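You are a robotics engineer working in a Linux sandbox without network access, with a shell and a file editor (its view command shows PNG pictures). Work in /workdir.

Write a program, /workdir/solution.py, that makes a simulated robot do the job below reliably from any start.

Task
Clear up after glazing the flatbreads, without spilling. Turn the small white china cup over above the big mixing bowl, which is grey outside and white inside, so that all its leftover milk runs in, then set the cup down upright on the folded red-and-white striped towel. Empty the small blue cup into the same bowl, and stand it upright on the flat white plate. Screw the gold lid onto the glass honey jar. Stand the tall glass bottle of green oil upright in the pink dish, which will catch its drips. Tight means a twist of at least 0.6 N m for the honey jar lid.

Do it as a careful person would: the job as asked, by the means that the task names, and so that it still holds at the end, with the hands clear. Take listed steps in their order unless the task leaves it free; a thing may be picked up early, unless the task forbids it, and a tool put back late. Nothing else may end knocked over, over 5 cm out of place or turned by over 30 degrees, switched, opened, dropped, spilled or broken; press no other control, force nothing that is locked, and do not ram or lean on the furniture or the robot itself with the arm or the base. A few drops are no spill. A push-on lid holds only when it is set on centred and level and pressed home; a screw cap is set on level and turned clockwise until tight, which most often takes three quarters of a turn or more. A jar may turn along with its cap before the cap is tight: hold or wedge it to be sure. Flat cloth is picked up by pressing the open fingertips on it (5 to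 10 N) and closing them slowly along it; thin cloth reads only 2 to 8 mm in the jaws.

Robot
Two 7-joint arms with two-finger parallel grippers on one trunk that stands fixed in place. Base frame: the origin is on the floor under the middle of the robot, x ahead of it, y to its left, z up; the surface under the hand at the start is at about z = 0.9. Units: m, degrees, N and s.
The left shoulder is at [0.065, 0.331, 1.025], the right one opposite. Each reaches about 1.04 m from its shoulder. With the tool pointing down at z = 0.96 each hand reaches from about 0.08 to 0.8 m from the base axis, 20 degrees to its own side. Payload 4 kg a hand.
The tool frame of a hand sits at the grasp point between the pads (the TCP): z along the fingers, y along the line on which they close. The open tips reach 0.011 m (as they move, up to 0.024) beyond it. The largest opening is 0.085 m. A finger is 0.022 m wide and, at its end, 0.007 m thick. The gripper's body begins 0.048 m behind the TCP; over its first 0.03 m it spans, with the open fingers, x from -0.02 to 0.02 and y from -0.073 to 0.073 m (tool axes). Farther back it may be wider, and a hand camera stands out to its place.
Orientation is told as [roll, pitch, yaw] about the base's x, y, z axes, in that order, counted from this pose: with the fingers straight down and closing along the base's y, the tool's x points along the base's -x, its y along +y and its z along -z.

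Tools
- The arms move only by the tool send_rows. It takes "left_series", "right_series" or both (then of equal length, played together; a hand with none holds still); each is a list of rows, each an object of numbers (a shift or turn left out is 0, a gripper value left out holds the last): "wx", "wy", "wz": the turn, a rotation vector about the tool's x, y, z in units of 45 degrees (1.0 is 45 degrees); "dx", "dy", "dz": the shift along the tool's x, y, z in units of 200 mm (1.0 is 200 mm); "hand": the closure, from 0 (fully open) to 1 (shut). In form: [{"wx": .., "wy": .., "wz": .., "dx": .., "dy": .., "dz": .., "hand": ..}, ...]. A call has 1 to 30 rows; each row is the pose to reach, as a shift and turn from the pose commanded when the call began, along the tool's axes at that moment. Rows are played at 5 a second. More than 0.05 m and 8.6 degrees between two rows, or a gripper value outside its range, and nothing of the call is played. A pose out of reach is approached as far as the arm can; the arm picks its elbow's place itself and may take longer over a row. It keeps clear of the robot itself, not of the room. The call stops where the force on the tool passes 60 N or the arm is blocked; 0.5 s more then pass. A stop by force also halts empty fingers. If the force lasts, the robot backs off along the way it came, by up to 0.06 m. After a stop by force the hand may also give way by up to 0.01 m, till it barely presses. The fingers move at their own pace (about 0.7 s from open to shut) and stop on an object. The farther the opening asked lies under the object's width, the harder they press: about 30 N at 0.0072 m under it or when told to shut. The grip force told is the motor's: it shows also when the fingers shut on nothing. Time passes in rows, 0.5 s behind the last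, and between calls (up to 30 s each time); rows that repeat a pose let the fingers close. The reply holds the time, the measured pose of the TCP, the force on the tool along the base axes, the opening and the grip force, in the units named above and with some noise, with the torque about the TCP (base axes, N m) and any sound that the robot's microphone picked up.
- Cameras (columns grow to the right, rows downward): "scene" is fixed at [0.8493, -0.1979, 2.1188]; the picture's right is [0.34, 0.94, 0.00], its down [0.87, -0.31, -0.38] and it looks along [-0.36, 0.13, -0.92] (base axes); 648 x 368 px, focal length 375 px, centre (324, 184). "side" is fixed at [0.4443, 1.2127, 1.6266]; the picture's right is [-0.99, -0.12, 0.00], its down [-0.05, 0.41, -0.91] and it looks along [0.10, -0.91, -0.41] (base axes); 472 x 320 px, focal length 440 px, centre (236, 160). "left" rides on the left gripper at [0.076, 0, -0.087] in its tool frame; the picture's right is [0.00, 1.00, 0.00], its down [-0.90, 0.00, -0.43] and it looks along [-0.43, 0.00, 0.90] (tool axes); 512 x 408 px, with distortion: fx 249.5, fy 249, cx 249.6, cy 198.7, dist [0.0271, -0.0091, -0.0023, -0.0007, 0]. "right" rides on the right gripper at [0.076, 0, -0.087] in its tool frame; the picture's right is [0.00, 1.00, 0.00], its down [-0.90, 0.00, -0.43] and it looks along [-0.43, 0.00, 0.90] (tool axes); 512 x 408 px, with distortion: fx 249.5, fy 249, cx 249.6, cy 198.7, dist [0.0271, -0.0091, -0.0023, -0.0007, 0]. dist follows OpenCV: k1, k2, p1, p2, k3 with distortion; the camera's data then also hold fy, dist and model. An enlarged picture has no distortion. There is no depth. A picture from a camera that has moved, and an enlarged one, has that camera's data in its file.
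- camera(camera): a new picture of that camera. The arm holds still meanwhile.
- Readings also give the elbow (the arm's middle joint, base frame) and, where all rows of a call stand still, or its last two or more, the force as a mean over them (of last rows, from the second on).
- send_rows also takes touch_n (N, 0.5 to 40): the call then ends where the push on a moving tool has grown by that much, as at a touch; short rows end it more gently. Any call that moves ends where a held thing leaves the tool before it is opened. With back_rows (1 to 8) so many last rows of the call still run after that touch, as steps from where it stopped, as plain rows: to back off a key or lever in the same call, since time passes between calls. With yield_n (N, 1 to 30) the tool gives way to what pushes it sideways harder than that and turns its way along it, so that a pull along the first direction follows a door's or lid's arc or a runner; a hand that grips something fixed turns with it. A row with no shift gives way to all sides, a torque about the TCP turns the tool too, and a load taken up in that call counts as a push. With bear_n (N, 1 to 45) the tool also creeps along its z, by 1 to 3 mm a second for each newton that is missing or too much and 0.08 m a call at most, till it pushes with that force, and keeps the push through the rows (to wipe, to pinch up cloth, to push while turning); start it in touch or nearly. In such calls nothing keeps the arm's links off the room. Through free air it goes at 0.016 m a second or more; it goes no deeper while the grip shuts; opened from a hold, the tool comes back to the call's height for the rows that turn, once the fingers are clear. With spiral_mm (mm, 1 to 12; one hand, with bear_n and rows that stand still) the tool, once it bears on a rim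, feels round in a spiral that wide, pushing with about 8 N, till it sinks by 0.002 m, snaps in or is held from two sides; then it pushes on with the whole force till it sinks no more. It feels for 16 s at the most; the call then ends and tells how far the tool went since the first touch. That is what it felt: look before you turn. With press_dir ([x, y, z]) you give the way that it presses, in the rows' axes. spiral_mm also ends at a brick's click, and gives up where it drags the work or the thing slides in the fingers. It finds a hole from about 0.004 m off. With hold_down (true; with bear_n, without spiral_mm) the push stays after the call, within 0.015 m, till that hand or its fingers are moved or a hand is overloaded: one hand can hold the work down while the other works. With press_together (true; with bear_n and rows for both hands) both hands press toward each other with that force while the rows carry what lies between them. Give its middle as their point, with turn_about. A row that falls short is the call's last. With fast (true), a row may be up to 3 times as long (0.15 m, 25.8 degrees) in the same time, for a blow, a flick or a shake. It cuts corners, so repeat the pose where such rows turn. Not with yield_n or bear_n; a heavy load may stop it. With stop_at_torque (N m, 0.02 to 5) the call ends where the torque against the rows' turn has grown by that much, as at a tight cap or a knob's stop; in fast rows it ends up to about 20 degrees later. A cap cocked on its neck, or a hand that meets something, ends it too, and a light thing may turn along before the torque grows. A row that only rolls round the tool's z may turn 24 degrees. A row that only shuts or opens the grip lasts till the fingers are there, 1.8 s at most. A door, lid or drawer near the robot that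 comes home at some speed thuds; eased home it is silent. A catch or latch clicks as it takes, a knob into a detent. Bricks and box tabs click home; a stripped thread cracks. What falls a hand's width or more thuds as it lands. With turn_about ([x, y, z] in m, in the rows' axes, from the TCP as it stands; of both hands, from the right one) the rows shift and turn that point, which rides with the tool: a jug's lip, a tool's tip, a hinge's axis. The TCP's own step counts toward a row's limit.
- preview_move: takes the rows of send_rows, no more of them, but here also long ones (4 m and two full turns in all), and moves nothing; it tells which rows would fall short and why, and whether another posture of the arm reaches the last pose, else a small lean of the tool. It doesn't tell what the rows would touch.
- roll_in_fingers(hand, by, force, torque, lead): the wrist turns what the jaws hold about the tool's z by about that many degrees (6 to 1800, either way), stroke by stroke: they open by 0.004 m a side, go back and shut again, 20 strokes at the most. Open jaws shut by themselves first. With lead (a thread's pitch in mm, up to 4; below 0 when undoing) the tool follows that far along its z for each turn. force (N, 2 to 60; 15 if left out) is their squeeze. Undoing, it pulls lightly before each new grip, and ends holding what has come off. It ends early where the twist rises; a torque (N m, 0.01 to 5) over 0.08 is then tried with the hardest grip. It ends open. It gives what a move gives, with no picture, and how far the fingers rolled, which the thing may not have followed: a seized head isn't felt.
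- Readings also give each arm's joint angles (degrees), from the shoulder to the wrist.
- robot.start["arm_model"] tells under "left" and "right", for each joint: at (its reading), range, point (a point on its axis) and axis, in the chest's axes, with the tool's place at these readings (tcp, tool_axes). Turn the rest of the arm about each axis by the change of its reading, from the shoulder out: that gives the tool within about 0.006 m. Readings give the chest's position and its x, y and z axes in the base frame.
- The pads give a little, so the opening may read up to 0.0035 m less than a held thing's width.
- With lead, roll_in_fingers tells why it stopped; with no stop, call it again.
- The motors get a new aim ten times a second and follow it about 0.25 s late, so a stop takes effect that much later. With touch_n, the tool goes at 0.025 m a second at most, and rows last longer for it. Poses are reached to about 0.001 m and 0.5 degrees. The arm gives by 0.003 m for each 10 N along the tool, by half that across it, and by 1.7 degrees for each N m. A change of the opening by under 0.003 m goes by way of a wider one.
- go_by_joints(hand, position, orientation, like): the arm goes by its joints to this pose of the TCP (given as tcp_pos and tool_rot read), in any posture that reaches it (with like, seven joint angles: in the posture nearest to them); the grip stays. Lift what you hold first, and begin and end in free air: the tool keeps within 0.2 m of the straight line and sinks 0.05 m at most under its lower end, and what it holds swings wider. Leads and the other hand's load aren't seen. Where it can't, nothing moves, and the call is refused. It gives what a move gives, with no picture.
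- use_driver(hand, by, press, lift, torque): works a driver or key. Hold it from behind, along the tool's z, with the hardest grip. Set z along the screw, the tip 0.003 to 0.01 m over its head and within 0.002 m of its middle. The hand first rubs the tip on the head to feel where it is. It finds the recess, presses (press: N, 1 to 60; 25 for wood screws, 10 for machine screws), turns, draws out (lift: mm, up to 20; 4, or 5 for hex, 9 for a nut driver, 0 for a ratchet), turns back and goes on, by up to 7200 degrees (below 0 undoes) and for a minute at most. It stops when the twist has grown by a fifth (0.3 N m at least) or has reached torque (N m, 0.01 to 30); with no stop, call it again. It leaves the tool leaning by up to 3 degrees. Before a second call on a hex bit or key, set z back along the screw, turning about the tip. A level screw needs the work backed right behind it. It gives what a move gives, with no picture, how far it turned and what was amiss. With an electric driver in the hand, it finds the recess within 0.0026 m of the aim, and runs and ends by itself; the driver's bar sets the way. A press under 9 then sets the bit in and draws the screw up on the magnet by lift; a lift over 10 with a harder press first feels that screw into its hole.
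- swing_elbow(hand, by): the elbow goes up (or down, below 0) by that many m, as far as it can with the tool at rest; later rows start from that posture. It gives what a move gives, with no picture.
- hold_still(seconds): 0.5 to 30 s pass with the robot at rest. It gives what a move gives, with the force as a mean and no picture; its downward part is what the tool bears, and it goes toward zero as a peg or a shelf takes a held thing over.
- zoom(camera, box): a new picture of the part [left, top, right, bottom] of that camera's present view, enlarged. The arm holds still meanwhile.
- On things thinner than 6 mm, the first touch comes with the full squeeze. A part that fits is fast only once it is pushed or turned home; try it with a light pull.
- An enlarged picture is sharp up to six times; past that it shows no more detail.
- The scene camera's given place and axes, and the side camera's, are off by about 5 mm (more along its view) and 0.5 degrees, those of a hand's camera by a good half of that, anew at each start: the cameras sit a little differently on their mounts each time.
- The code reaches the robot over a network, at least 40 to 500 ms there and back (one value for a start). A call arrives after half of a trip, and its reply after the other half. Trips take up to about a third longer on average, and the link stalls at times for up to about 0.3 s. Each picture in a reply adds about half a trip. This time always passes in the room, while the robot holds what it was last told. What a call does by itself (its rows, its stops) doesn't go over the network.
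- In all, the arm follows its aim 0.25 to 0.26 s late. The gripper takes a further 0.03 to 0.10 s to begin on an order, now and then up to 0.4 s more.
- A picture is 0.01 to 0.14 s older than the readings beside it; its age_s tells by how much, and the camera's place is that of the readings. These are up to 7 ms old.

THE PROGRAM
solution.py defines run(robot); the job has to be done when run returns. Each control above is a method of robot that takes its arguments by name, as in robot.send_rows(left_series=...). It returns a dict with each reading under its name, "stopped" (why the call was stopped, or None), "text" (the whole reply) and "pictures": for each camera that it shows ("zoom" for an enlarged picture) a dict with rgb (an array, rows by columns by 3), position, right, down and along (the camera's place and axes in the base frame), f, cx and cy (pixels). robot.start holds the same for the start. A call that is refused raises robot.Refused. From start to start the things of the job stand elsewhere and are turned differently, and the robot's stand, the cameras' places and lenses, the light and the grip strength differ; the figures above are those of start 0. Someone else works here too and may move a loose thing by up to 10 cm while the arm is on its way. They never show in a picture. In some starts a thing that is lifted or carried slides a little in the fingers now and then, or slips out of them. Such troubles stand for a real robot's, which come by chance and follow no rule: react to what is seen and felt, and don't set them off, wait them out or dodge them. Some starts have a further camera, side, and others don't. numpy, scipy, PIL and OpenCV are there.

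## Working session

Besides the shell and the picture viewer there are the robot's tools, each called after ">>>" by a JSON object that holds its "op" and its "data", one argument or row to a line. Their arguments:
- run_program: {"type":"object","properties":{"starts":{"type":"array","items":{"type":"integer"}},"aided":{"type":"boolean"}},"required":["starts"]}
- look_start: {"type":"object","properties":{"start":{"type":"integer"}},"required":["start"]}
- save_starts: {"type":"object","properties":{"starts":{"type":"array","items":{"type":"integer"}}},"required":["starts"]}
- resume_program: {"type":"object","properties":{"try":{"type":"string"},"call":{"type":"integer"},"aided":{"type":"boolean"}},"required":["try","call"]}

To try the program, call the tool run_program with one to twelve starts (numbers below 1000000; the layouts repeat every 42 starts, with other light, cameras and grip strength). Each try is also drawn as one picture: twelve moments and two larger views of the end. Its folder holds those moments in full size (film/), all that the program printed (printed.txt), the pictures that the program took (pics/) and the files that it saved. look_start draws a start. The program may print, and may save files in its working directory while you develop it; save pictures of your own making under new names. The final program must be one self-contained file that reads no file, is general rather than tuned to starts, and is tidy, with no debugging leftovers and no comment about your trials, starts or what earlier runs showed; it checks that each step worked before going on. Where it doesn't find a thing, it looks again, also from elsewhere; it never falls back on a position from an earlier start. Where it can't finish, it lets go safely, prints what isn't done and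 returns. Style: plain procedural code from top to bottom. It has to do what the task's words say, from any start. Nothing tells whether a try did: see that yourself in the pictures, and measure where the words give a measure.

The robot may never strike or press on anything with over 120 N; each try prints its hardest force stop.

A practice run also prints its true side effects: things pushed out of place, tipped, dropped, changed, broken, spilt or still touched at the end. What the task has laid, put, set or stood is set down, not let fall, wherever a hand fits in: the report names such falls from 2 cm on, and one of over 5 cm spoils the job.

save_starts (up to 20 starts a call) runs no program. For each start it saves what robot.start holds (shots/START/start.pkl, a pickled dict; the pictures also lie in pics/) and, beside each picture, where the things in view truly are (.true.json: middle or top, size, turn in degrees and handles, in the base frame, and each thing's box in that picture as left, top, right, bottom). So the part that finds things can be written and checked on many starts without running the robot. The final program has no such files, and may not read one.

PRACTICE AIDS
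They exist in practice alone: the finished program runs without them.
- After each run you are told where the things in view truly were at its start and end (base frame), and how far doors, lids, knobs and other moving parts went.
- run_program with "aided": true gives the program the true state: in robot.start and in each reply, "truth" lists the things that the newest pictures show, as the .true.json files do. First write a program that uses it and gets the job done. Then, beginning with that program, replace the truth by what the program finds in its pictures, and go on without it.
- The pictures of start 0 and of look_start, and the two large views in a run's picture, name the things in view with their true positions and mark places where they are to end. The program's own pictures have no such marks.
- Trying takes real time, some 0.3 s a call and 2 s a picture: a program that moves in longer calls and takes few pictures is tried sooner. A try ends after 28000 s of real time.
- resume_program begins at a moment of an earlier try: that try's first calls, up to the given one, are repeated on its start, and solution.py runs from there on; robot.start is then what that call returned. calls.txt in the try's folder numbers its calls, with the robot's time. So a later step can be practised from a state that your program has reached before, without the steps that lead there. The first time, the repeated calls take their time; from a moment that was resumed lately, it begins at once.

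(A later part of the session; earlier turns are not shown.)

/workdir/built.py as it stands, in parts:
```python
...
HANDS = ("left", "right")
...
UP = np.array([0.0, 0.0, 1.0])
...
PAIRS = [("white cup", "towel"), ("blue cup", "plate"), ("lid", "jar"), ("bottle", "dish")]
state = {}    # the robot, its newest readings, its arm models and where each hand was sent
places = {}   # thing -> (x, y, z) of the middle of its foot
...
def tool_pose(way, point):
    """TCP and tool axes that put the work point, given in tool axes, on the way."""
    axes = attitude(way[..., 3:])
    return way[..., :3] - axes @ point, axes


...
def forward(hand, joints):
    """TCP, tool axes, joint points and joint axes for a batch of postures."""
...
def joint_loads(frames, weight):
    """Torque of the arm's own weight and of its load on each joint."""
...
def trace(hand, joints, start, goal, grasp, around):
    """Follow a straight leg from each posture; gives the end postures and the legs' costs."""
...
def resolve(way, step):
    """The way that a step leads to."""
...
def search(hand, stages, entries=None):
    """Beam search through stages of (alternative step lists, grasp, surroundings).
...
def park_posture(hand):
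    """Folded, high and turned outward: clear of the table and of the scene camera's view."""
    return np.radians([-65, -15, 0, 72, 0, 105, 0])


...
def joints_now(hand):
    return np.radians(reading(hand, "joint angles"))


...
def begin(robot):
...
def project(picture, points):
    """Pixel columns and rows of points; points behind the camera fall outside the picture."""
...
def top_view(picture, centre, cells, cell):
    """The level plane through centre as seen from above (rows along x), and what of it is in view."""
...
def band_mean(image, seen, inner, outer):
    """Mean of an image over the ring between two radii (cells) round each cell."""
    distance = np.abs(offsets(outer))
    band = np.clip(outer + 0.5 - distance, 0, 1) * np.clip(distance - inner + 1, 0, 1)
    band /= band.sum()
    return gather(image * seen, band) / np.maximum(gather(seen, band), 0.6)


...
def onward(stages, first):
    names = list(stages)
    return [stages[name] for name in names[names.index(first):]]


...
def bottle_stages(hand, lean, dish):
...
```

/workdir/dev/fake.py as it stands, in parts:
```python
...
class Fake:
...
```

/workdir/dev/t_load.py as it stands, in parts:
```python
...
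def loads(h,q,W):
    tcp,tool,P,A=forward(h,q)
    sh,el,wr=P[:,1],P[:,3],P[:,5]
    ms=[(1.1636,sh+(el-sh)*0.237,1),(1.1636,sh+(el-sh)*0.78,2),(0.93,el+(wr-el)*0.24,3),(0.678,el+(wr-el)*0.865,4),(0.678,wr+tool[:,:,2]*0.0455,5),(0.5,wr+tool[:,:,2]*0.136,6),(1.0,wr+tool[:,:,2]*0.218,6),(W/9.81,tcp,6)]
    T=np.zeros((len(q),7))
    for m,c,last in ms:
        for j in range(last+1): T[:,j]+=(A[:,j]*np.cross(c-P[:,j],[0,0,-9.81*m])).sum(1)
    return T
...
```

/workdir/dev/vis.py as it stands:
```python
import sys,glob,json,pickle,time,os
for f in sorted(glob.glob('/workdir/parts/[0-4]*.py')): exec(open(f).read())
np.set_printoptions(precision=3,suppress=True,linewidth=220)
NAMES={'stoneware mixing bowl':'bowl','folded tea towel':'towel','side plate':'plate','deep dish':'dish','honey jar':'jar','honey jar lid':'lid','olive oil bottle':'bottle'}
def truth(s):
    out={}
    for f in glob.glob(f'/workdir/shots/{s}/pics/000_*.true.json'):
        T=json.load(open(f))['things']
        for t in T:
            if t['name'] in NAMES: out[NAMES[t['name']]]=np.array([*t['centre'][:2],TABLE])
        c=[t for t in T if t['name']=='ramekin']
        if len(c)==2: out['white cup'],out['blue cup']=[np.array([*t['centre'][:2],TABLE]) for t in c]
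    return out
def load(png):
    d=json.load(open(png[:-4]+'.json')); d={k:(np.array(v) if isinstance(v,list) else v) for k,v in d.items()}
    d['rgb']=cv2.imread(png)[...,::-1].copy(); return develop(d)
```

```bash
cd /workdir; for s in 3 12; do echo "== $s"; sed -n '/ENTER jar/,/ENTER bottle/p' runs/013_start$s/log.txt | tail -19 | sed 's/close_jar\///; s/stopped.: .stopped in//' | cut -c1-215; done; grep -A12 "ENTER bottle" runs/013_start12/log.txt | cut -c1-220 | head -40;  grep REFUSED runs/013_start3/log.txt
```

```text
== 3
155 t282.7 screw r 29 p [0.2828, -0.3576, 1.0027] r [0.3, 0.9, -15.7] F [-0.3, 0.0, 0.4] T [0.05, 0.01, -0.07] w 0.0593 q [-90, 32, -116, 121, -151, -77, -53] {' row 7 (right hand): the torque grew by the amount ask
156 t284.1 screw r 16 p [0.2831, -0.3571, 1.0027] r [0.3, 0.8, -18.4] F [-1.5, 0.5, 0.7] T [0.05, -0.01, -0.09] w 0.0593 q [-91, 32, -115, 121, -152, -76, -54] {' row 4 (right hand): the torque grew by the amount as
157 t285.2 release/set_fingers l 1 p [0.2829, -0.3519, 0.9467] r [0.4, 80.2, 101.3] F [0.1, 0.1, -0.4] T [0.01, 0.01, 0.04] w 0.0847 q [66, 49, -1, 112, 14, -62, -3] 
158 t287.2 run/close_jar l 7 p [0.2658, -0.2589, 1.0019] r [0.3, 80.1, 101.3] F [-0.8, 0.6, 0.1] T [-0.01, 0.04, 0.03] w 0.0847 q [61, 37, -2, 130, 17, -67, -3] 
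159 t293.5 travel/go_to_posture l 0 p [0.4608, -0.0737, 1.6864] r [-171.6, 57.2, -31.2] F [-0.5, 0.0, 0.3] T [0.03, 0.01, 0.0] w 0.0847 q [40, 1, -8, 76, -18, -20, 27] 
160 t297.5 go_to_posture/go_to_posture l 0 p [0.5865, 0.3675, 1.4673] r [-14.0, 70.6, 167.0] F [-0.7, -1.4, 0.3] T [-0.01, 0.0, -0.01] w 0.0847 q [-8, -7, -1, 74, -8, 43, 13] 
161 t301.4 go_to_posture/go_to_posture l 0 p [0.1671, 0.5563, 1.3082] r [0.0, 18.1, -115.1] F [0.9, -0.7, 0.2] T [-0.02, 0.02, -0.01] w 0.0847 q [-62, -15, 1, 72, 1, 105, -1] 
162 t302.4 release/set_fingers r 1 p [0.2831, -0.3571, 1.0022] r [0.5, 0.7, -18.1] F [0.1, -0.5, -2.2] T [0.06, -0.05, 0.01] w 0.0848 q [-91, 32, -116, 121, -152, -76, -54] 
163 t304.0 run/close_jar r 5 p [0.2831, -0.3575, 1.084] r [0.3, 0.8, -18.0] F [0.7, 0.3, 0.1] T [0.02, -0.02, 0.01] w 0.0848 q [-94, 31, -124, 108, -156, -91, -52] 
164 t304.8 clear_off/set_fingers r 1 p [0.2829, -0.3573, 1.0835] r [0.2, 0.9, -18.0] F [-0.3, 1.3, -0.9] T [-0.01, 0.01, 0.01] w 0.0848 q [-94, 31, -124, 108, -156, -91, -52] 
165 t310.5 go_to_posture/go_to_posture r 0 p [0.6663, -0.5238, 1.399] r [-85.4, -21.3, 78.2] F [0.0, 0.1, -0.2] T [0.0, -0.05, -0.03] w 0.0848 q [-78, 8, -60, 90, -80, 8, -24] 
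166 t316.2 go_to_posture/go_to_posture r 0 p [0.1663, -0.5559, 1.3084] r [0.1, 18.1, 114.9] F [-0.5, -0.7, 0.6] T [0.02, -0.03, 0.01] w 0.0848 q [-63, -15, 1, 72, 1, 105, -1] 
   MOVED jar [0.283, -0.356, 0.948] -> [0.273, -0.382, 0.948] tilt 0
   MOVED lid [0.277, -0.279, 1.065] -> [0.273, -0.382, 0.993] tilt 0
   look spot bottle sceneZ 168 err [-13.6  10.3] score 0.69 off 0
   look spot dish sceneZ 169 err [-3.   8.5] score 0.97 off 1
170 t319.9 go_to_posture/go_to_posture l 0 p [0.4026, 0.501, 1.1686] r [17.2, 11.5, 176.5] F [0.0, -0.5, -1.1] T [0.01, 0.04, -0.02] w 0.0847 q [-77, 16, -49, 74, -9, 95, 34] 
171 t322.9 go_to_posture/go_to_posture l 0 p [0.4118, 0.395, 1.3079] r [-0.4, 69.8, 109.5] F [-0.5, -0.3, -0.7] T [-0.01, 0.0, -0.03] w 0.0847 q [-96, 45, -98, 77, -22, 87, 73] 
== ENTER bottle left cost 34 [  0.412   0.395   1.308 -70.     70.      0.   ] [0. 0. 0.]
== 12
108 t227.6 hold_jar l 25 p [0.3881, -0.1257, 0.9478] r [-1.1, 80.2, -176.8] F [0.1, -0.2, -0.9] T [-0.02, -0.01, 0.01] w 0.0851 q [77, 54, -16, 99, 91, 93, -153] 
109 t229.4 grip/set_fingers l 1 p [0.3872, -0.1264, 0.948] r [-0.8, 80.2, -176.9] F [-0.7, -3.2, -0.9] T [-0.03, -0.04, 0.05] w 0.068 q [77, 54, -16, 100, 91, 93, -153] 
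110 t232.4 screw r 17 p [0.3946, -0.1228, 1.0028] r [-0.4, 0.0, 117.4] F [1.0, 2.4, -0.1] T [0.04, -0.01, -0.09] w 0.0585 q [-8, 22, -55, 97, 20, 70, -114] {' row 7 (right hand): the torque grew by the amount asked;
111 t233.9 screw r 16 p [0.3943, -0.1231, 1.0027] r [-0.3, 0.2, 114.2] F [-0.7, 0.2, 1.0] T [0.0, -0.01, -0.05] w 0.0585 q [-7, 22, -54, 97, 19, 70, -117] {' row 4 (right hand): the torque grew by the amount asked; 
112 t235.0 release/set_fingers l 1 p [0.3873, -0.1259, 0.948] r [-0.6, 79.8, -179.8] F [-0.2, 0.6, 0.0] T [0.0, 0.01, -0.03] w 0.085 q [76, 53, -16, 103, 94, 91, -154] 
113 t237.1 run/close_jar l 7 p [0.2947, -0.1263, 1.0035] r [-0.4, 79.8, -179.7] F [-0.3, 0.1, -0.5] T [0.0, -0.04, 0.0] w 0.085 q [85, 47, -20, 102, 84, 99, -150] 
114 t241.1 go_to_posture/go_to_posture l 0 p [0.3698, 0.3481, 1.1372] r [-19.4, 32.9, -119.2] F [0.4, -0.2, -0.2] T [0.0, 0.0, 0.03] w 0.085 q [22, 8, -7, 93, 32, 100, -96] 
115 t244.9 go_to_posture/go_to_posture l 0 p [0.2368, 0.3834, 1.308] r [29.2, 8.6, -95.2] F [-0.5, -0.4, -0.6] T [0.02, 0.02, 0.0] w 0.085 q [-46, -31, 1, 84, -18, 101, -44] 
116 t247.9 travel/go_to_posture l 0 p [0.1668, 0.557, 1.3077] r [0.2, 17.9, -114.8] F [-0.2, -0.2, -0.5] T [0.0, -0.03, -0.01] w 0.085 q [-62, -15, 2, 72, 1, 105, -1] 
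117 t249.2 release/set_fingers r 1 p [0.3941, -0.1229, 1.0029] r [-0.3, 0.2, 114.4] F [-0.1, 0.0, 0.4] T [0.02, 0.0, 0.0] w 0.0855 q [-7, 22, -54, 97, 19, 70, -117] 
118 t250.9 run/close_jar r 5 p [0.3932, -0.1249, 1.082] r [-0.2, 0.2, 114.4] F [0.4, 0.3, -0.2] T [0.05, -0.01, 0.0] w 0.0855 q [-9, 18, -56, 86, 15, 83, -113] 
119 t251.8 clear_off/set_fingers r 1 p [0.3937, -0.1245, 1.0819] r [-0.1, 0.2, 114.4] F [0.0, 0.2, 0.1] T [-0.02, 0.03, 0.03] w 0.0855 q [-9, 18, -56, 86, 15, 83, -113] 
120 t258.4 travel/go_to_posture r 0 p [0.166, -0.5563, 1.3079] r [0.1, 18.2, 114.8] F [-0.3, 0.9, -0.5] T [-0.02, 0.0, -0.02] w 0.0855 q [-62, -15, 1, 72, 1, 105, -1] 
   MOVED jar [0.391, -0.127, 0.948] -> [0.381, -0.13, 0.948] tilt 0
   look spot bottle sceneZ 122 err [-1.2 -5.5] score 0.68 off 1
   look spot dish sceneZ 123 err [ 1.3 -4. ] score 0.97 off 1
124 t263.7 travel/go_to_posture l 0 p [0.3967, 0.3032, 1.4349] r [-19.4, 36.7, 135.4] F [0.3, -0.1, 0.6] T [0.04, -0.01, 0.01] w 0.085 q [3, -10, 7, 53, -11, 98, 37] 
125 t268.5 travel/go_to_posture l 0 p [0.4043, 0.4992, 1.3079] r [-1.5, 86.1, 118.3] F [0.9, 0.0, -0.2] T [-0.02, 0.03, -0.01] w 0.085 q [71, -46, 97, 82, -40, 89, 89] 
== ENTER bottle left cost 45 [  0.404   0.5     1.308 -60.     86.      0.   ] [0. 0. 0.]
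== ENTER bottle left cost 45 [  0.404   0.5     1.308 -60.     86.      0.   ] [0. 0. 0.]
126 t269.4 carry_bottle/set_fingers l 1 p [0.4042, 0.4992, 1.3083] r [-2.2, 86.0, 117.7] F [0.0, 0.8, -1.0] T [-0.02, 0.0, 0.02] w 0.085 q [71, -46, 96, 82, -40, 89, 89] 
   look spot bottle left 127 err [-8.7 16.7] score 0.45 off 2
!!!! Trying to stand the oil bottle in the dish: the left hand has no clear way with the bottle (take).
128 t271.4 run/clear_off l 5 p [0.3577, 0.5799, 1.3277] r [-2.3, 86.0, 117.7] F [-0.1, -0.2, 0.2] T [-0.01, -0.01, 0.01] w 0.085 q [72, -51, 98, 65, -37, 103, 82] 
129 t272.3 clear_off/set_fingers l 1 p [0.3578, 0.5796, 1.3276] r [-2.2, 86.1, 117.7] F [-0.3, 0.2, 0.4] T [-0.02, 0.01, -0.02] w 0.085 q [72, -51, 98, 65, -37, 103, 82] 
130 t275.6 travel/go_to_posture l 0 p [0.2798, 0.4694, 1.0624] r [8.4, -8.3, 171.9] F [0.5, -0.3, 0.4] T [0.03, 0.06, 0.01] w 0.085 q [26, 2, 63, 104, -2, 87, 45] 
131 t280.2 travel/go_to_posture l 0 p [0.1665, 0.5565, 1.3078] r [0.0, 18.0, -115.0] F [0.6, -0.1, -0.6] T [0.01, -0.01, 0.02] w 0.085 q [-63, -15, 1, 72, 1, 105, -1] 
   look spot bottle sceneZ 133 err [-1.3 -5.5] score 0.69 off 2
   look spot dish sceneZ 134 err [ 1.3 -4.2] score 0.97 off 0
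135 t287.8 travel/go_to_posture l 0 p [0.2563, 0.011, 1.2431] r [24.2, 11.7, 143.9] F [0.2, 0.7, 0.5] T [-0.01, -0.01, 0.01] w 0.085 q [54, -3, 14, 79, -23, 90, -4] 
136 t293.3 travel/go_to_posture l 0 p [0.4043, 0.4997, 1.3076] r [0.3, 85.9, 120.1] F [-0.4, -0.2, 0.0] T [-0.03, -0.01, -0.03] w 0.085 q [71, -46, 97, 82, -40, 90, 89] 
== ENTER bottle left cost 46 [  0.404   0.5     1.308 -60.     86.      0.   ] [0. 0. 0.]
137 t294.2 carry_bottle/set_fingers l 1 p [0.4041, 0.4996, 1.3078] r [0.3, 85.9, 120.1] F [-0.6, 0.5, 0.6] T [-0.02, -0.03, 0.0] w 0.085 q [71, -46, 97, 82, -40, 90, 89] 
   look spot bottle left 138 err [-8.7 16.2] score 0.45 off 2
!!!! Trying to stand the oil bottle in the dish: the left hand has no clear way with the bottle (take).
139 t296.3 run/clear_off l 5 p [0.3615, 0.5775, 1.3275] r [0.3, 85.8, 120.1] F [0.1, 0.1, -0.5] T [0.02, 0.01, 0.0] w 0.085 q [72, -51, 99, 65, -37, 103, 82] 
140 t297.2 clear_off/set_fingers l 1 p [0.3615, 0.5772, 1.3275] r [0.3, 85.9, 120.1] F [-0.6, -0.6, 0.8] T [0.01, -0.01, 0.0] w 0.085 q [72, -51, 99, 66, -37, 103, 82] 
141 t300.4 travel/go_to_posture l 0 p [0.4808, 0.3151, 1.5341] r [55.3, 66.0, -164.6] F [-0.1, 0.4, 0.0] T [0.0, 0.02, 0.03] w 0.085 q [36, -5, 72, 61, -69, 89, 38] 
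142 t305.5 travel/go_to_posture l 0 p [0.1664, 0.5565, 1.3078] r [-0.1, 18.0, -115.0] F [0.8, 0.6, -0.4] T [-0.03, -0.01, 0.01] w 0.085 q [-62, -15, 2, 72, 1, 105, -1] 
   look spot bottle sceneZ 144 err [-1.2 -5.5] score 0.69 off 2
   look spot dish sceneZ 145 err [ 1.4 -4.2] score 0.97 off 0
146 t313.4 travel/go_to_posture l 0 p [0.3392, 0.1257, 1.352] r [-13.4, 27.9, 134.0] F [-0.1, 0.5, -1.5] T [-0.01, 0.01, 0.02] w 0.085 q [65, -9, 11, 64, 19, 98, -4] 
147 t319.0 travel/go_to_posture l 0 p [0.3858, 0.4872, 1.308] r [3.5, 86.2, 133.5] F [-0.5, 0.5, -0.2] T [-0.04, 0.01, -0.04] w 0.085 q [56, -44, 88, 94, -42, 79, 90] 
== ENTER bottle left cost 52 [  0.386   0.487   1.308 -50.     86.      0.   ] [0. 0. 0.]
148 t319.9 carry_bottle/set_fingers l 1 p [0.3857, 0.4868, 1.3081] r [3.3, 86.1, 133.4] F [0.1, -0.7, -0.5] T [-0.01, 0.03, 0.01] w 0.085 q [56, -44, 87, 94, -42, 79, 90] 
   look spot bottle left 149 err [-12.3  13.3] score 0.45 off 2
150 t321.9 stand_bottle/carry_bottle l 4 p [0.4274, 0.4405, 1.2374] r [2.8, 86.1, 132.7] F [-0.5, 0.3, -0.9] T [-0.02, -0.05, 0.0] w 0.085 q [62, -46, 90, 108, -44, 65, 102] 
151 t325.4 stand_bottle/carry_bottle l 14 p [0.4687, 0.3908, 1.2391] r [0.4, 85.8, 130.3] F [0.4, 0.2, -0.2] T [-0.01, -0.02, 0.02] w 0.085 q [68, -44, 89, 111, -49, 56, 104] 
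152 t326.9 grip/set_fingers l 1 p [0.4687, 0.3905, 1.239] r [0.3, 85.8, 130.2] F [-0.1, -0.2, -0.4] T [0.04, 0.04, -0.03] w 0.0301 q [68, -44, 89, 111, -49, 56, 104] 
153 t330.0 stand_bottle/carry_bottle l 12 p [0.4687, 0.3909, 1.2948] r [0.6, 86.0, 130.5] F [-0.2, 0.4, -15.8] T [0.05, 0.08, 0.0] w 0.0301 q [66, -39, 84, 104, -50, 61, 96] 
   look spot dish sceneZ 154 err [ 1.4 -4.2] score 0.97 off 0
155 t338.0 stand_bottle/carry_bottle l 30 p [0.8992, 0.3106, 1.2942] r [2.8, 85.8, 162.7] F [-0.2, -1.0, -15.2] T [0.08, -0.05, 0.01] w 0.0301 q [145, -43, 128, 65, -57, 10, 90] 
   look spot dish sceneZ 156 err [ 2.5 -5.2] score 0.68 off 0
157 t339.5 carry_bottle/hanging_offset l 0 p [0.8992, 0.3108, 1.2944] r [2.6, 85.9, 162.4] F [1.0, -0.1, -15.3] T [0.08, -0.03, 0.06] w 0.0301 q [145, -43, 128, 65, -57, 10, 90] 
158 t340.6 carry_bottle/hanging_offset l 0 p [0.8991, 0.3105, 1.2949] r [2.9, 85.9, 162.7] F [0.7, -0.6, -14.9] T [-0.03, 0.07, 0.0] w 0.0301 q [145, -43, 128, 65, -58, 10, 90] 
159 t341.8 carry_bottle/hanging_offset l 0 p [0.899, 0.311, 1.2945] r [5.7, 85.8, 165.6] F [-0.6, 0.6, -16.2] T [-0.09, 0.18, -0.05] w 0.0301 q [145, -43, 128, 65, -58, 10, 90] 
REFUSED go_by_joints {'hand': 'left', 'position': [0.5081578634183549, -0.11649984564634797, 1.4132713073321748], 'orientation': [141.45922002357457, 77.14768741016734, -85.58436862651929], 'like': [23.10442210578521, 4.353684537653796, -21.79772387853416, 101.709914348688, 3.956454342629709, -25.79045162523844, -10.308966985649679]} go_by_joints was refused: it found no way there; nothing moved
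```

```bash
cd /workdir; cat > dev/t_looks.py <<'E'
import json,sys,glob,numpy as np,collections
D=collections.defaultdict(list)
for run in sys.argv[1:]:
    L=[json.loads(l) for l in open(run+'/looks.jsonl')]
    def err(d):
        t=d['truth']; c=[t[d['name']]] if 'cup' not in d['name'] else [t['white cup'],t['blue cup']]
        return min(((np.array(d['place'][:2])-q[:2])*1000 for q in c),key=np.linalg.norm)
    off=np.median([err(d) for d in L[:18] if d['cam']=='sceneZ'],axis=0)
    for d in L:
        e=err(d)-(off if 'scene' in d['cam'] else 0); cam=d['cam'] if 'scene' in d['cam'] else 'hand'+d['kind'][0]
        D[(d['name'],cam)].append((np.linalg.norm(e),d['score'],run.split('start')[1],d['n']))
    print(run,off.round(1))
for k,v in sorted(D.items()):
    e=np.array([x[0] for x in v]); s=np.array([x[1] for x in v])
    print('%-10s %-7s n%3d err med %4.1f max %5.1f score min %.2f med %.2f '%(*k,len(v),np.median(e),e.max(),s.min(),np.median(s)),' '.join('%s#%d:%.0f/%.2f'%(x[2],x[3],x[0],x[1]) for x in sorted(v,reverse=True)[:6] if x[0]>8 or x[1]<0.5))
E
python3 dev/t_looks.py runs/013_start*
```

```text
runs/013_start0 [-2.2  6.7]
runs/013_start12 [ 7.1 -3.1]
runs/013_start17 [7.5 3.7]
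runs/013_start21 [ 1.  -2.7]
runs/013_start3 [-3.3  8.5]
runs/013_start30 [ 5.7 -1.5]
runs/013_start39 [-0.4 16.1]
runs/013_start8 [ 1.7 10.3]
blue cup   hands   n 16 err med  3.8 max   5.6 score min 0.73 med 0.77  
blue cup   scene   n  8 err med 16.3 max  25.1 score min 0.67 med 0.77  0#4:25/0.71 17#4:23/0.79 12#4:19/0.77 3#3:18/0.74 39#4:14/0.67
blue cup   sceneZ  n 16 err med  2.5 max   4.6 score min 0.78 med 0.86  
bottle     hands   n 12 err med 16.1 max 119.1 score min 0.39 med 0.46  3#173:119/0.49 17#148:21/0.39 12#127:19/0.45 12#138:18/0.45 12#149:18/0.45 8#130:17/0.53
bottle     scene   n  8 err med  8.5 max  15.7 score min 0.62 med 0.66  21#4:16/0.66 0#4:13/0.62 12#4:9/0.70 8#4:9/0.62
bottle     sceneZ  n 67 err med  9.7 max  17.8 score min 0.51 med 0.68  21#146:18/0.67 21#50:17/0.70 21#9:17/0.69 21#124:17/0.71 21#18:17/0.71 21#79:16/0.70
bowl       hands   n 16 err med  7.2 max  12.5 score min 0.56 med 0.61  17#58:12/0.61 8#60:12/0.64 8#29:11/0.57 3#99:11/0.62 17#28:10/0.59 30#26:9/0.60
bowl       scene   n  8 err med  3.2 max   4.7 score min 0.68 med 0.75  
bowl       sceneZ  n 27 err med  2.2 max   7.5 score min 0.76 med 0.82  
dish       hands   n  8 err med  3.8 max   6.4 score min 0.43 med 0.59  17#174:6/0.45 8#194:3/0.45
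dish       scene   n  8 err med  4.5 max   9.4 score min 0.80 med 0.93  17#4:9/0.96
dish       sceneZ  n 58 err med  4.3 max   9.6 score min 0.30 med 0.90  17#153:10/0.96 17#169:9/0.81 17#144:9/0.96 17#167:9/0.81 17#5:9/0.97
jar        handf   n  8 err med  2.5 max   5.5 score min 0.98 med 0.98  
jar        hands   n  8 err med  2.3 max   5.9 score min 0.77 med 0.83  
jar        scene   n  8 err med  4.9 max  13.2 score min 0.66 med 0.77  8#4:13/0.72 39#4:11/0.66 17#4:8/0.73
jar        sceneZ  n 16 err med  3.3 max   9.8 score min 0.69 med 0.74  8#10:10/0.69
lid        handf   n 16 err med  2.3 max   6.3 score min 0.96 med 0.98  
lid        hands   n  8 err med  2.6 max   5.1 score min 0.84 med 0.92  
lid        scene   n  8 err med  3.5 max 767.6 score min 0.45 med 0.82  17#4:768/0.45
lid        sceneZ  n 16 err med  2.7 max   7.2 score min 0.84 med 0.93  
plate      hands   n 16 err med 33.7 max 104.4 score min 0.39 med 0.59  17#65:104/0.43 39#65:102/0.48 0#66:96/0.39 8#67:79/0.60 12#64:76/0.54 21#65:71/0.48
plate      scene   n  8 err med  2.5 max   5.7 score min 0.63 med 0.76  
plate      sceneZ  n 16 err med  2.1 max   6.1 score min 0.80 med 0.83  
towel      hands   n 15 err med  8.7 max 126.5 score min 0.09 med 0.40  17#35:126/0.13 39#34:123/0.13 21#35:116/0.14 12#33:46/0.45 0#34:16/0.11 12#40:9/0.43
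towel      scene   n  8 err med  3.5 max   7.7 score min 0.68 med 0.80  
towel      sceneZ  n 19 err med  3.8 max   7.9 score min 0.60 med 0.93  
white cup  hands   n 18 err med  4.0 max  11.7 score min 0.64 med 0.71  3#63:12/0.66 3#49:8/0.66
white cup  scene   n  9 err med  5.8 max  23.4 score min 0.67 med 0.77  17#4:23/0.79 12#4:19/0.77 3#3:18/0.74
white cup  sceneZ  n 20 err med  3.6 max 117.5 score min 0.17 med 0.81  3#42:117/0.17
```

```bash
cd /workdir; cat > dev/looks.py <<'E'
exec(open('/workdir/dev/vis.py').read())
def looks(pattern='runs/01[3-9]_start*'):
    """every logged look with the file of its picture"""
    out=[]
    for run in sorted(glob.glob(pattern)):
        if not os.path.exists(run+'/looks.jsonl'): continue
        calls=[l.split() for l in open(run+'/calls.txt')]
        pics=[f for f in sorted(glob.glob(run+'/pics/*.png')) if not os.path.basename(f).startswith('000')]
        logged=[int(l.split()[1]) for l in open(run+'/log.txt') if l.startswith('PIC ')]
        L=[json.loads(l) for l in open(run+'/looks.jsonl')]
        ts={}
        # the k-th picture call made the k-th file
        idx=[i for i,c in enumerate(['start']+[c[3] for c in calls]) if c in('camera','zoom')]
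        for d in L: d['run']=run; d['s']=int(run.split('start')[1]); d['pics']=pics; d['idx']=idx
        out+=L
    return out
E
head -30 runs/013_start3/calls.txt; cat runs/013_start3/pics/025_right.json | head -c 900; echo; grep -c . runs/013_start3/calls.txt; ls runs/013_start3/pics/*.png | wc -l;  grep -c -E "camera|zoom" runs/013_start3/calls.txt; df -h /workdir | tail -1
```

```text
1 8.3 s go_by_joints
2 16.6 s go_by_joints
3 16.7 s camera
4 16.9 s zoom
5 17.2 s zoom
6 17.4 s zoom
7 17.6 s zoom
8 17.9 s zoom
9 18.2 s zoom
10 18.4 s zoom
11 18.6 s zoom
12 18.9 s zoom
13 19.1 s camera
14 19.2 s zoom
15 19.4 s zoom
16 19.5 s zoom
17 19.6 s zoom
18 24.1 s go_by_joints
19 26.7 s go_by_joints
20 29.4 s go_by_joints
21 29.5 s camera
22 30.9 s send_rows
23 32.9 s send_rows
24 34.0 s send_rows
25 37.5 s send_rows
26 43.8 s send_rows
27 43.9 s camera
28 45.9 s send_rows
29 52.5 s send_rows
30 55.6 s hold_still
{"position": [0.2634, 0.1331, 1.1217], "right": [0.8664, 0.4993, 0.0031], "down": [0.4356, -0.7527, -0.4937], "along": [-0.2442, 0.4291, -0.8696], "f": 249.5, "cx": 249.6, "cy": 198.7, "fy": 249.0, "dist": [0.0271, -0.0091, -0.0023, -0.0007, 0], "model": "radial", "age_s": 0.051}
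193
73
69
/dev/vda        252G  2.0G   80G   3% /
```

```bash
cd /workdir; cat > dev/looks.py <<'E'
exec(open('/workdir/dev/vis.py').read())
def looks(pattern='runs/01[3-9]_start*'):
    """every logged look with the file of its picture"""
    out=[]
    for run in sorted(glob.glob(pattern)):
        if not os.path.exists(run+'/looks.jsonl'): continue
        calls=[l.split() for l in open(run+'/calls.txt')]
        pics=[f for f in sorted(glob.glob(run+'/pics/*.png')) if not os.path.basename(f).startswith('000')]
        files=dict(zip([int(c[0]) for c in calls if c[3] in('camera','zoom')],pics))
        for l in open(run+'/looks.jsonl'):
            d=json.loads(l); d.update(run=run,s=int(run.split('start')[1]),file=files.get(d['n']),near=np.array(d['near']))
            d['true']=np.array([*d['truth'][d['name']][:2],d['near'][2]])
            if d['file']: out.append(d)
    return out
def sheet(out,ims,ncol,H):
    ims=[cv2.resize(i,None,fx=H/i.shape[0],fy=H/i.shape[0],interpolation=cv2.INTER_AREA) for i in ims]
    h=max(i.shape[0] for i in ims); w=max(i.shape[1] for i in ims)
    M=np.zeros((h*((len(ims)+ncol-1)//ncol),w*ncol,3),np.uint8)
    for k,i in enumerate(ims): M[(k//ncol)*h:(k//ncol)*h+i.shape[0],(k%ncol)*w:(k%ncol)*w+i.shape[1]]=i
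    cv2.imwrite(out,M[...,::-1])
def draw_circle(im,p,c,r,col=(0,255,0)):
    a=np.linspace(0,2*np.pi,40); P=c+r*np.column_stack([np.cos(a),np.sin(a),0*a]); u,v=project(p,P)
    cv2.polylines(im,[np.int32(np.column_stack([u-0.5,v-0.5])*16)],False,col,1,cv2.LINE_AA,4)
E
cat > /tmp/t.py <<'E'
exec(open('dev/looks.py').read())
L=looks(); ims=[]; done=set()
for cam in ('hand','sceneZ'):
  for d in L:
    if d['name']=='bottle' and (d['cam']=='sceneZ' if cam=='sceneZ' else 'scene' not in d['cam']) and (d['s'],cam) not in done:
        done.add((d['s'],cam)); p=load(d['file']); im=p['rgb'].copy()
        for r,h in ((0.045,0.0),(0.016,0.352)): draw_circle(im,p,d['true']+h*UP,r)
        ims.append(im)
sheet('v/a.png',ims,4,400)
E
python3 /tmp/t.py
```

```text
(no output)
```

View /workdir/v/a.png

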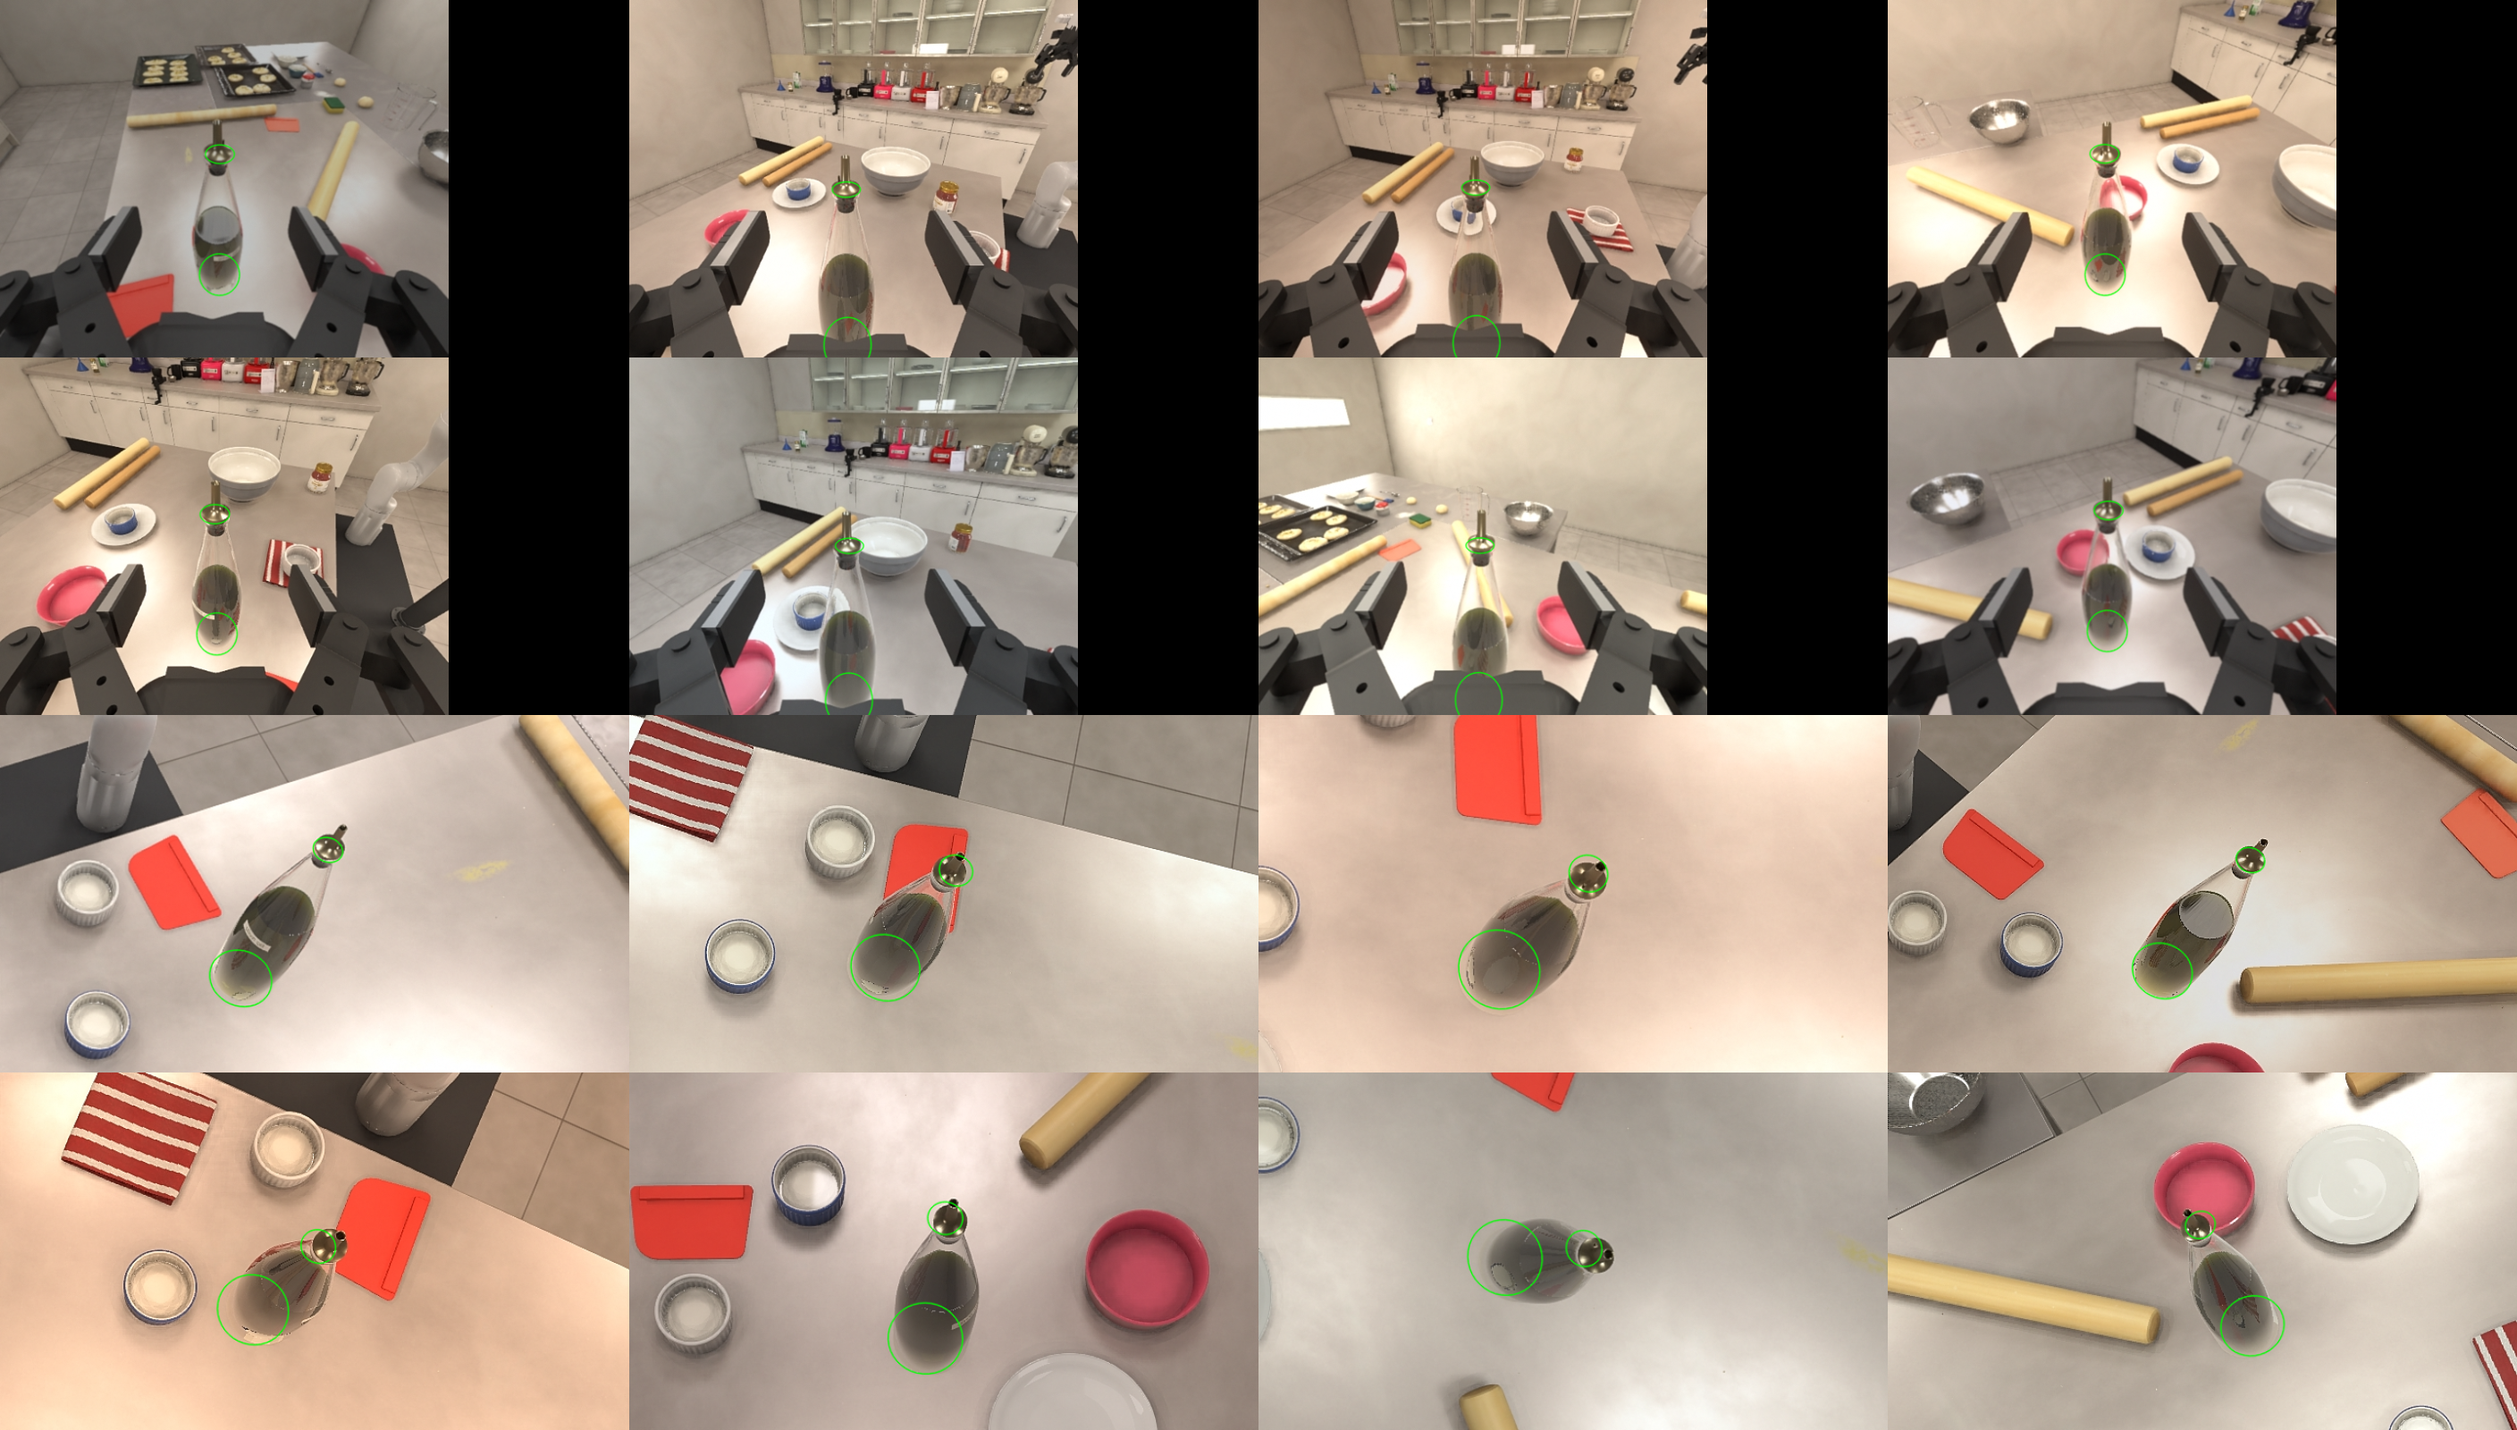

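```bash
cd /workdir; cat > /tmp/t.py <<'E'
exec(open('dev/looks.py').read())
L=looks(); ims=[]; done=set()
for d in L:
    if d['name']=='bottle' and 'scene' not in d['cam'] and d['s'] not in done and d['s'] in (12,17,30,39,21):
        done.add(d['s']); p=load(d['file']); v=d['true']-p['position']; n=np.cross(UP,v); n/=-np.linalg.norm(n)
        hh,ss=np.meshgrid(np.arange(0.41,-0.03,-0.0005),np.arange(-0.06,0.06,0.0005),indexing='ij')
        u,w=project(p,d['true']+hh[...,None]*UP+ss[...,None]*n); im=cv2.remap(p['rgb'],np.float32(u-0.5),np.float32(w-0.5),cv2.INTER_CUBIC)
        for h in np.arange(0,0.41,0.02): y=int((0.41-h)/0.0005); cv2.line(im,(0,y),(12,y),(0,255,0),1); cv2.putText(im,'%d'%round(h*1000),(14,y+4),0,0.35,(0,0,255),1)
        for s in range(0,240,20): cv2.line(im,(s,0),(s,8),(0,255,0),1)
        ims.append(im); print(d['s'],np.degrees(np.arctan2(-(v[2]+0.35),np.hypot(*v[:2]))))
sheet('v/a.png',ims,5,880)
E
python3 /tmp/t.py
```

```text
12 33.76159258133607
17 33.241578684639386
21 40.34233204201905
30 33.693772385542474
39 33.68893984808886
```

View /workdir/v/a.png

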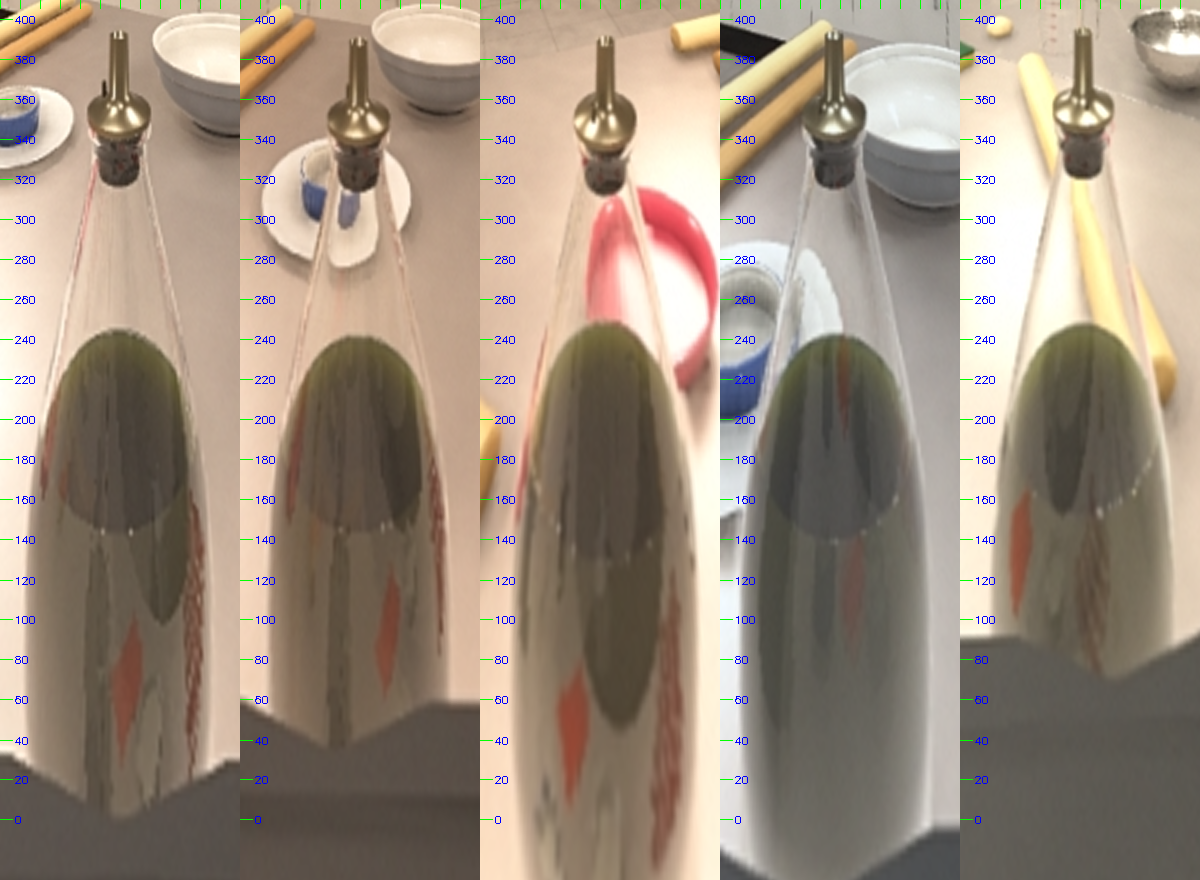

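```bash
cd /workdir; grep -E "^(126|127|128|130|134|137|138) " runs/013_start0/log.txt | sed 's/ F \[.*w / /' | cut -c1-170; cat > /tmp/t.py <<'E'
import sys; sys.argv=['x','built.py']; __name__='m'
exec(open('dev/fake.py').read())
np.set_printoptions(precision=3,suppress=True,linewidth=200)
import re
def at(s,n,hand):
    global R
    R=Fake(s); begin(R); places.update(R.W)
    for a,b in PAIRS[:3]: places[a]=places[b].copy()
    l=[l for l in open(f'runs/013_start{s}/log.txt') if l.startswith(f'{n} ')][0]
    state['now']=dict(R.start)
    for h in HANDS: state['now'][h+'_joint angles']=np.degrees(park_posture(h)).tolist()
    state['now'][hand+'_joint angles']=eval(re.search(r'q (\[.*?\])',l)[1])
for s,n,az,lean in ((0,128,80,70),(0,135,80,70),(12,126,-60,86)):
    at(s,n,'left'); e=resolve(np.array([0,0,0,az,lean,0.]),bottle_stages('left',lean,places['dish'])['sight'][0][0][0])
    state['sent']['left']=tool_pose(e,np.zeros(3)); state['angles']['left']=e[3:]
    st=onward(bottle_stages('left',lean,places['dish']),'take'); q=joints_now('left')[None]; w=e[None]
    print(s,n,np.degrees(q))
    for opts,g,ar in st[:2]:
        for step in opts[0]:
            goal=resolve(w,np.array([step])); q,c=trace('left',q,w,goal,g,ar); w=goal; print('   ',np.degrees(q).round(),c,joint_loads(forward('left',q),g['weight']))
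print(np.degrees(state['arms']['left']['range']).T)
E
python3 /tmp/t.py
cat > /tmp/t2.py <<'E'
exec(open('dev/looks.py').read())
L=looks(); ims=[]; done=set()
for d in L:
    if 'cup' in d['name'] and 'scene' not in d['cam'] and (d['s'],d['name']) not in done:
        done.add((d['s'],d['name'])); p=load(d['file']); c=np.array(d['place']); cell=0.0005; best=[]
        for h in np.arange(0.004,0.034,0.001):
            view,seen=top_view(p,c+h*UP,90,cell); b=np.log(view[...,1])
            best.append(max((band_mean(b,seen,r-5,r-1)[90,90]-band_mean(b,seen,r+1,r+5)[90,90],h,r*cell) for r in range(58,76,2)))
        print(d['s'],d['name'],np.array(max(best)))
E
python3 /tmp/t2.py
```

```text
126 t281.9 travel/go_to_posture l 0 p [0.0318, 0.7888, 1.3467] r [49.7, 19.9, -18.1] 0.0851 q [-106, -11, -4, 83, -14, 57, -49] 
127 t287.3 travel/go_to_posture l 0 p [0.4561, 0.2222, 1.3083] r [0.0, 70.0, -100.1] 0.0851 q [-105, -43, -104, 54, 29, 105, -77] 
128 t288.2 carry_bottle/set_fingers l 1 p [0.456, 0.2231, 1.3083] r [0.0, 69.9, -100.0] 0.0851 q [-105, -43, -104, 54, 29, 105, -77] 
130 t290.7 run/clear_off l 5 p [0.4429, 0.1475, 1.324] r [0.0, 70.0, -100.1] 5: joint 6 at its end (1 is at the shoulder); short by 0.015 m and 0.0 degrees)'}
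134 t294.1 travel/go_to_posture l 0 p [0.456, 0.2229, 1.3084] r [0.1, 69.9, -100.0] 0.0851 q [-104, -54, -77, 54, 8, 101, -63] 
137 t296.9 stand_bottle/carry_bottle l 4 p [0.4663, 0.2844, 1.2382] r [0.0, 70.0, -100.0] 0.0851 q [-101, -57, -77, 75, 6, 84, -67] 
138 t300.4 stand_bottle/carry_bottle l 14 p [0.4792, 0.3496, 1.2379] r [0.0, 70.0, -100.0] 0.0851 q [-104, -54, -77, 81, 8, 74, -66] 
0 128 [[-105.  -43. -104.   54.   29.  105.  -77.]]
    [[-102.  -42. -103.   74.   29.   89.  -87.]] [24.449] [[  0.    -14.574  -6.46    7.126  -2.899   0.174   0.   ]]
    [[-104.  -39. -101.   81.   32.   80.  -87.]] [10.813] [[  0.    -12.833  -6.273   7.674  -2.86    0.168   0.   ]]
    [[-105.  -37. -101.   77.   33.   83.  -83.]] [inf] [[  0.    -14.248 -10.19   12.699  -7.541   0.87    0.   ]]
0 135 [[-104.  -54.  -77.   54.    8.  101.  -63.]]
    [[-101.  -57.  -78.   74.    7.   84.  -68.]] [20.455] [[  0.    -15.752  -8.23    5.539  -2.668   1.111   0.   ]]
    [[-104.  -54.  -77.   81.    8.   74.  -66.]] [9.65] [[  0.    -14.231  -8.258   6.313  -2.553   1.171   0.   ]]
    [[-106.  -50.  -76.   72.   10.   80.  -62.]] [7.051] [[  0.    -15.771 -12.888  11.67   -6.633   3.595   0.   ]]
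12 126 [[ 71. -46.  96.  82. -40.  89.  89.]]
    [[ 73. -48.  98.  97. -40.  76. 100.]] [3.045] [[  0.    -11.961   7.329   6.067   2.959  -0.514  -0.   ]]
    [[ 78. -46.  96. 102. -44.  67. 102.]] [2.022] [[  0.    -10.62    7.101   6.51    2.786  -0.649  -0.   ]]
    [[ 77. -43.  94.  99. -45.  70.  99.]] [inf] [[ 0.    -9.719 11.344 11.321  7.523 -1.224 -0.   ]]
[[-175. -126. -175.    2. -175. -117. -175.]
 [ 175.  126.  175.  145.  175.  117.  175.]]
0 white cup [0.211 0.028 0.034]
0 blue cup [0.333 0.028 0.032]
12 white cup [0.162 0.028 0.032]
12 blue cup [0.38  0.03  0.035]
17 white cup [0.197 0.033 0.034]
17 blue cup [0.341 0.028 0.037]
21 white cup [0.262 0.023 0.034]
21 blue cup [0.303 0.027 0.033]
3 white cup [0.118 0.022 0.037]
3 blue cup [0.373 0.032 0.034]
30 white cup [0.252 0.033 0.035]
30 blue cup [0.377 0.027 0.035]
39 white cup [0.253 0.022 0.034]
39 blue cup [0.264 0.033 0.035]
8 white cup [0.239 0.03  0.033]
8 blue cup [0.334 0.03  0.036]
```

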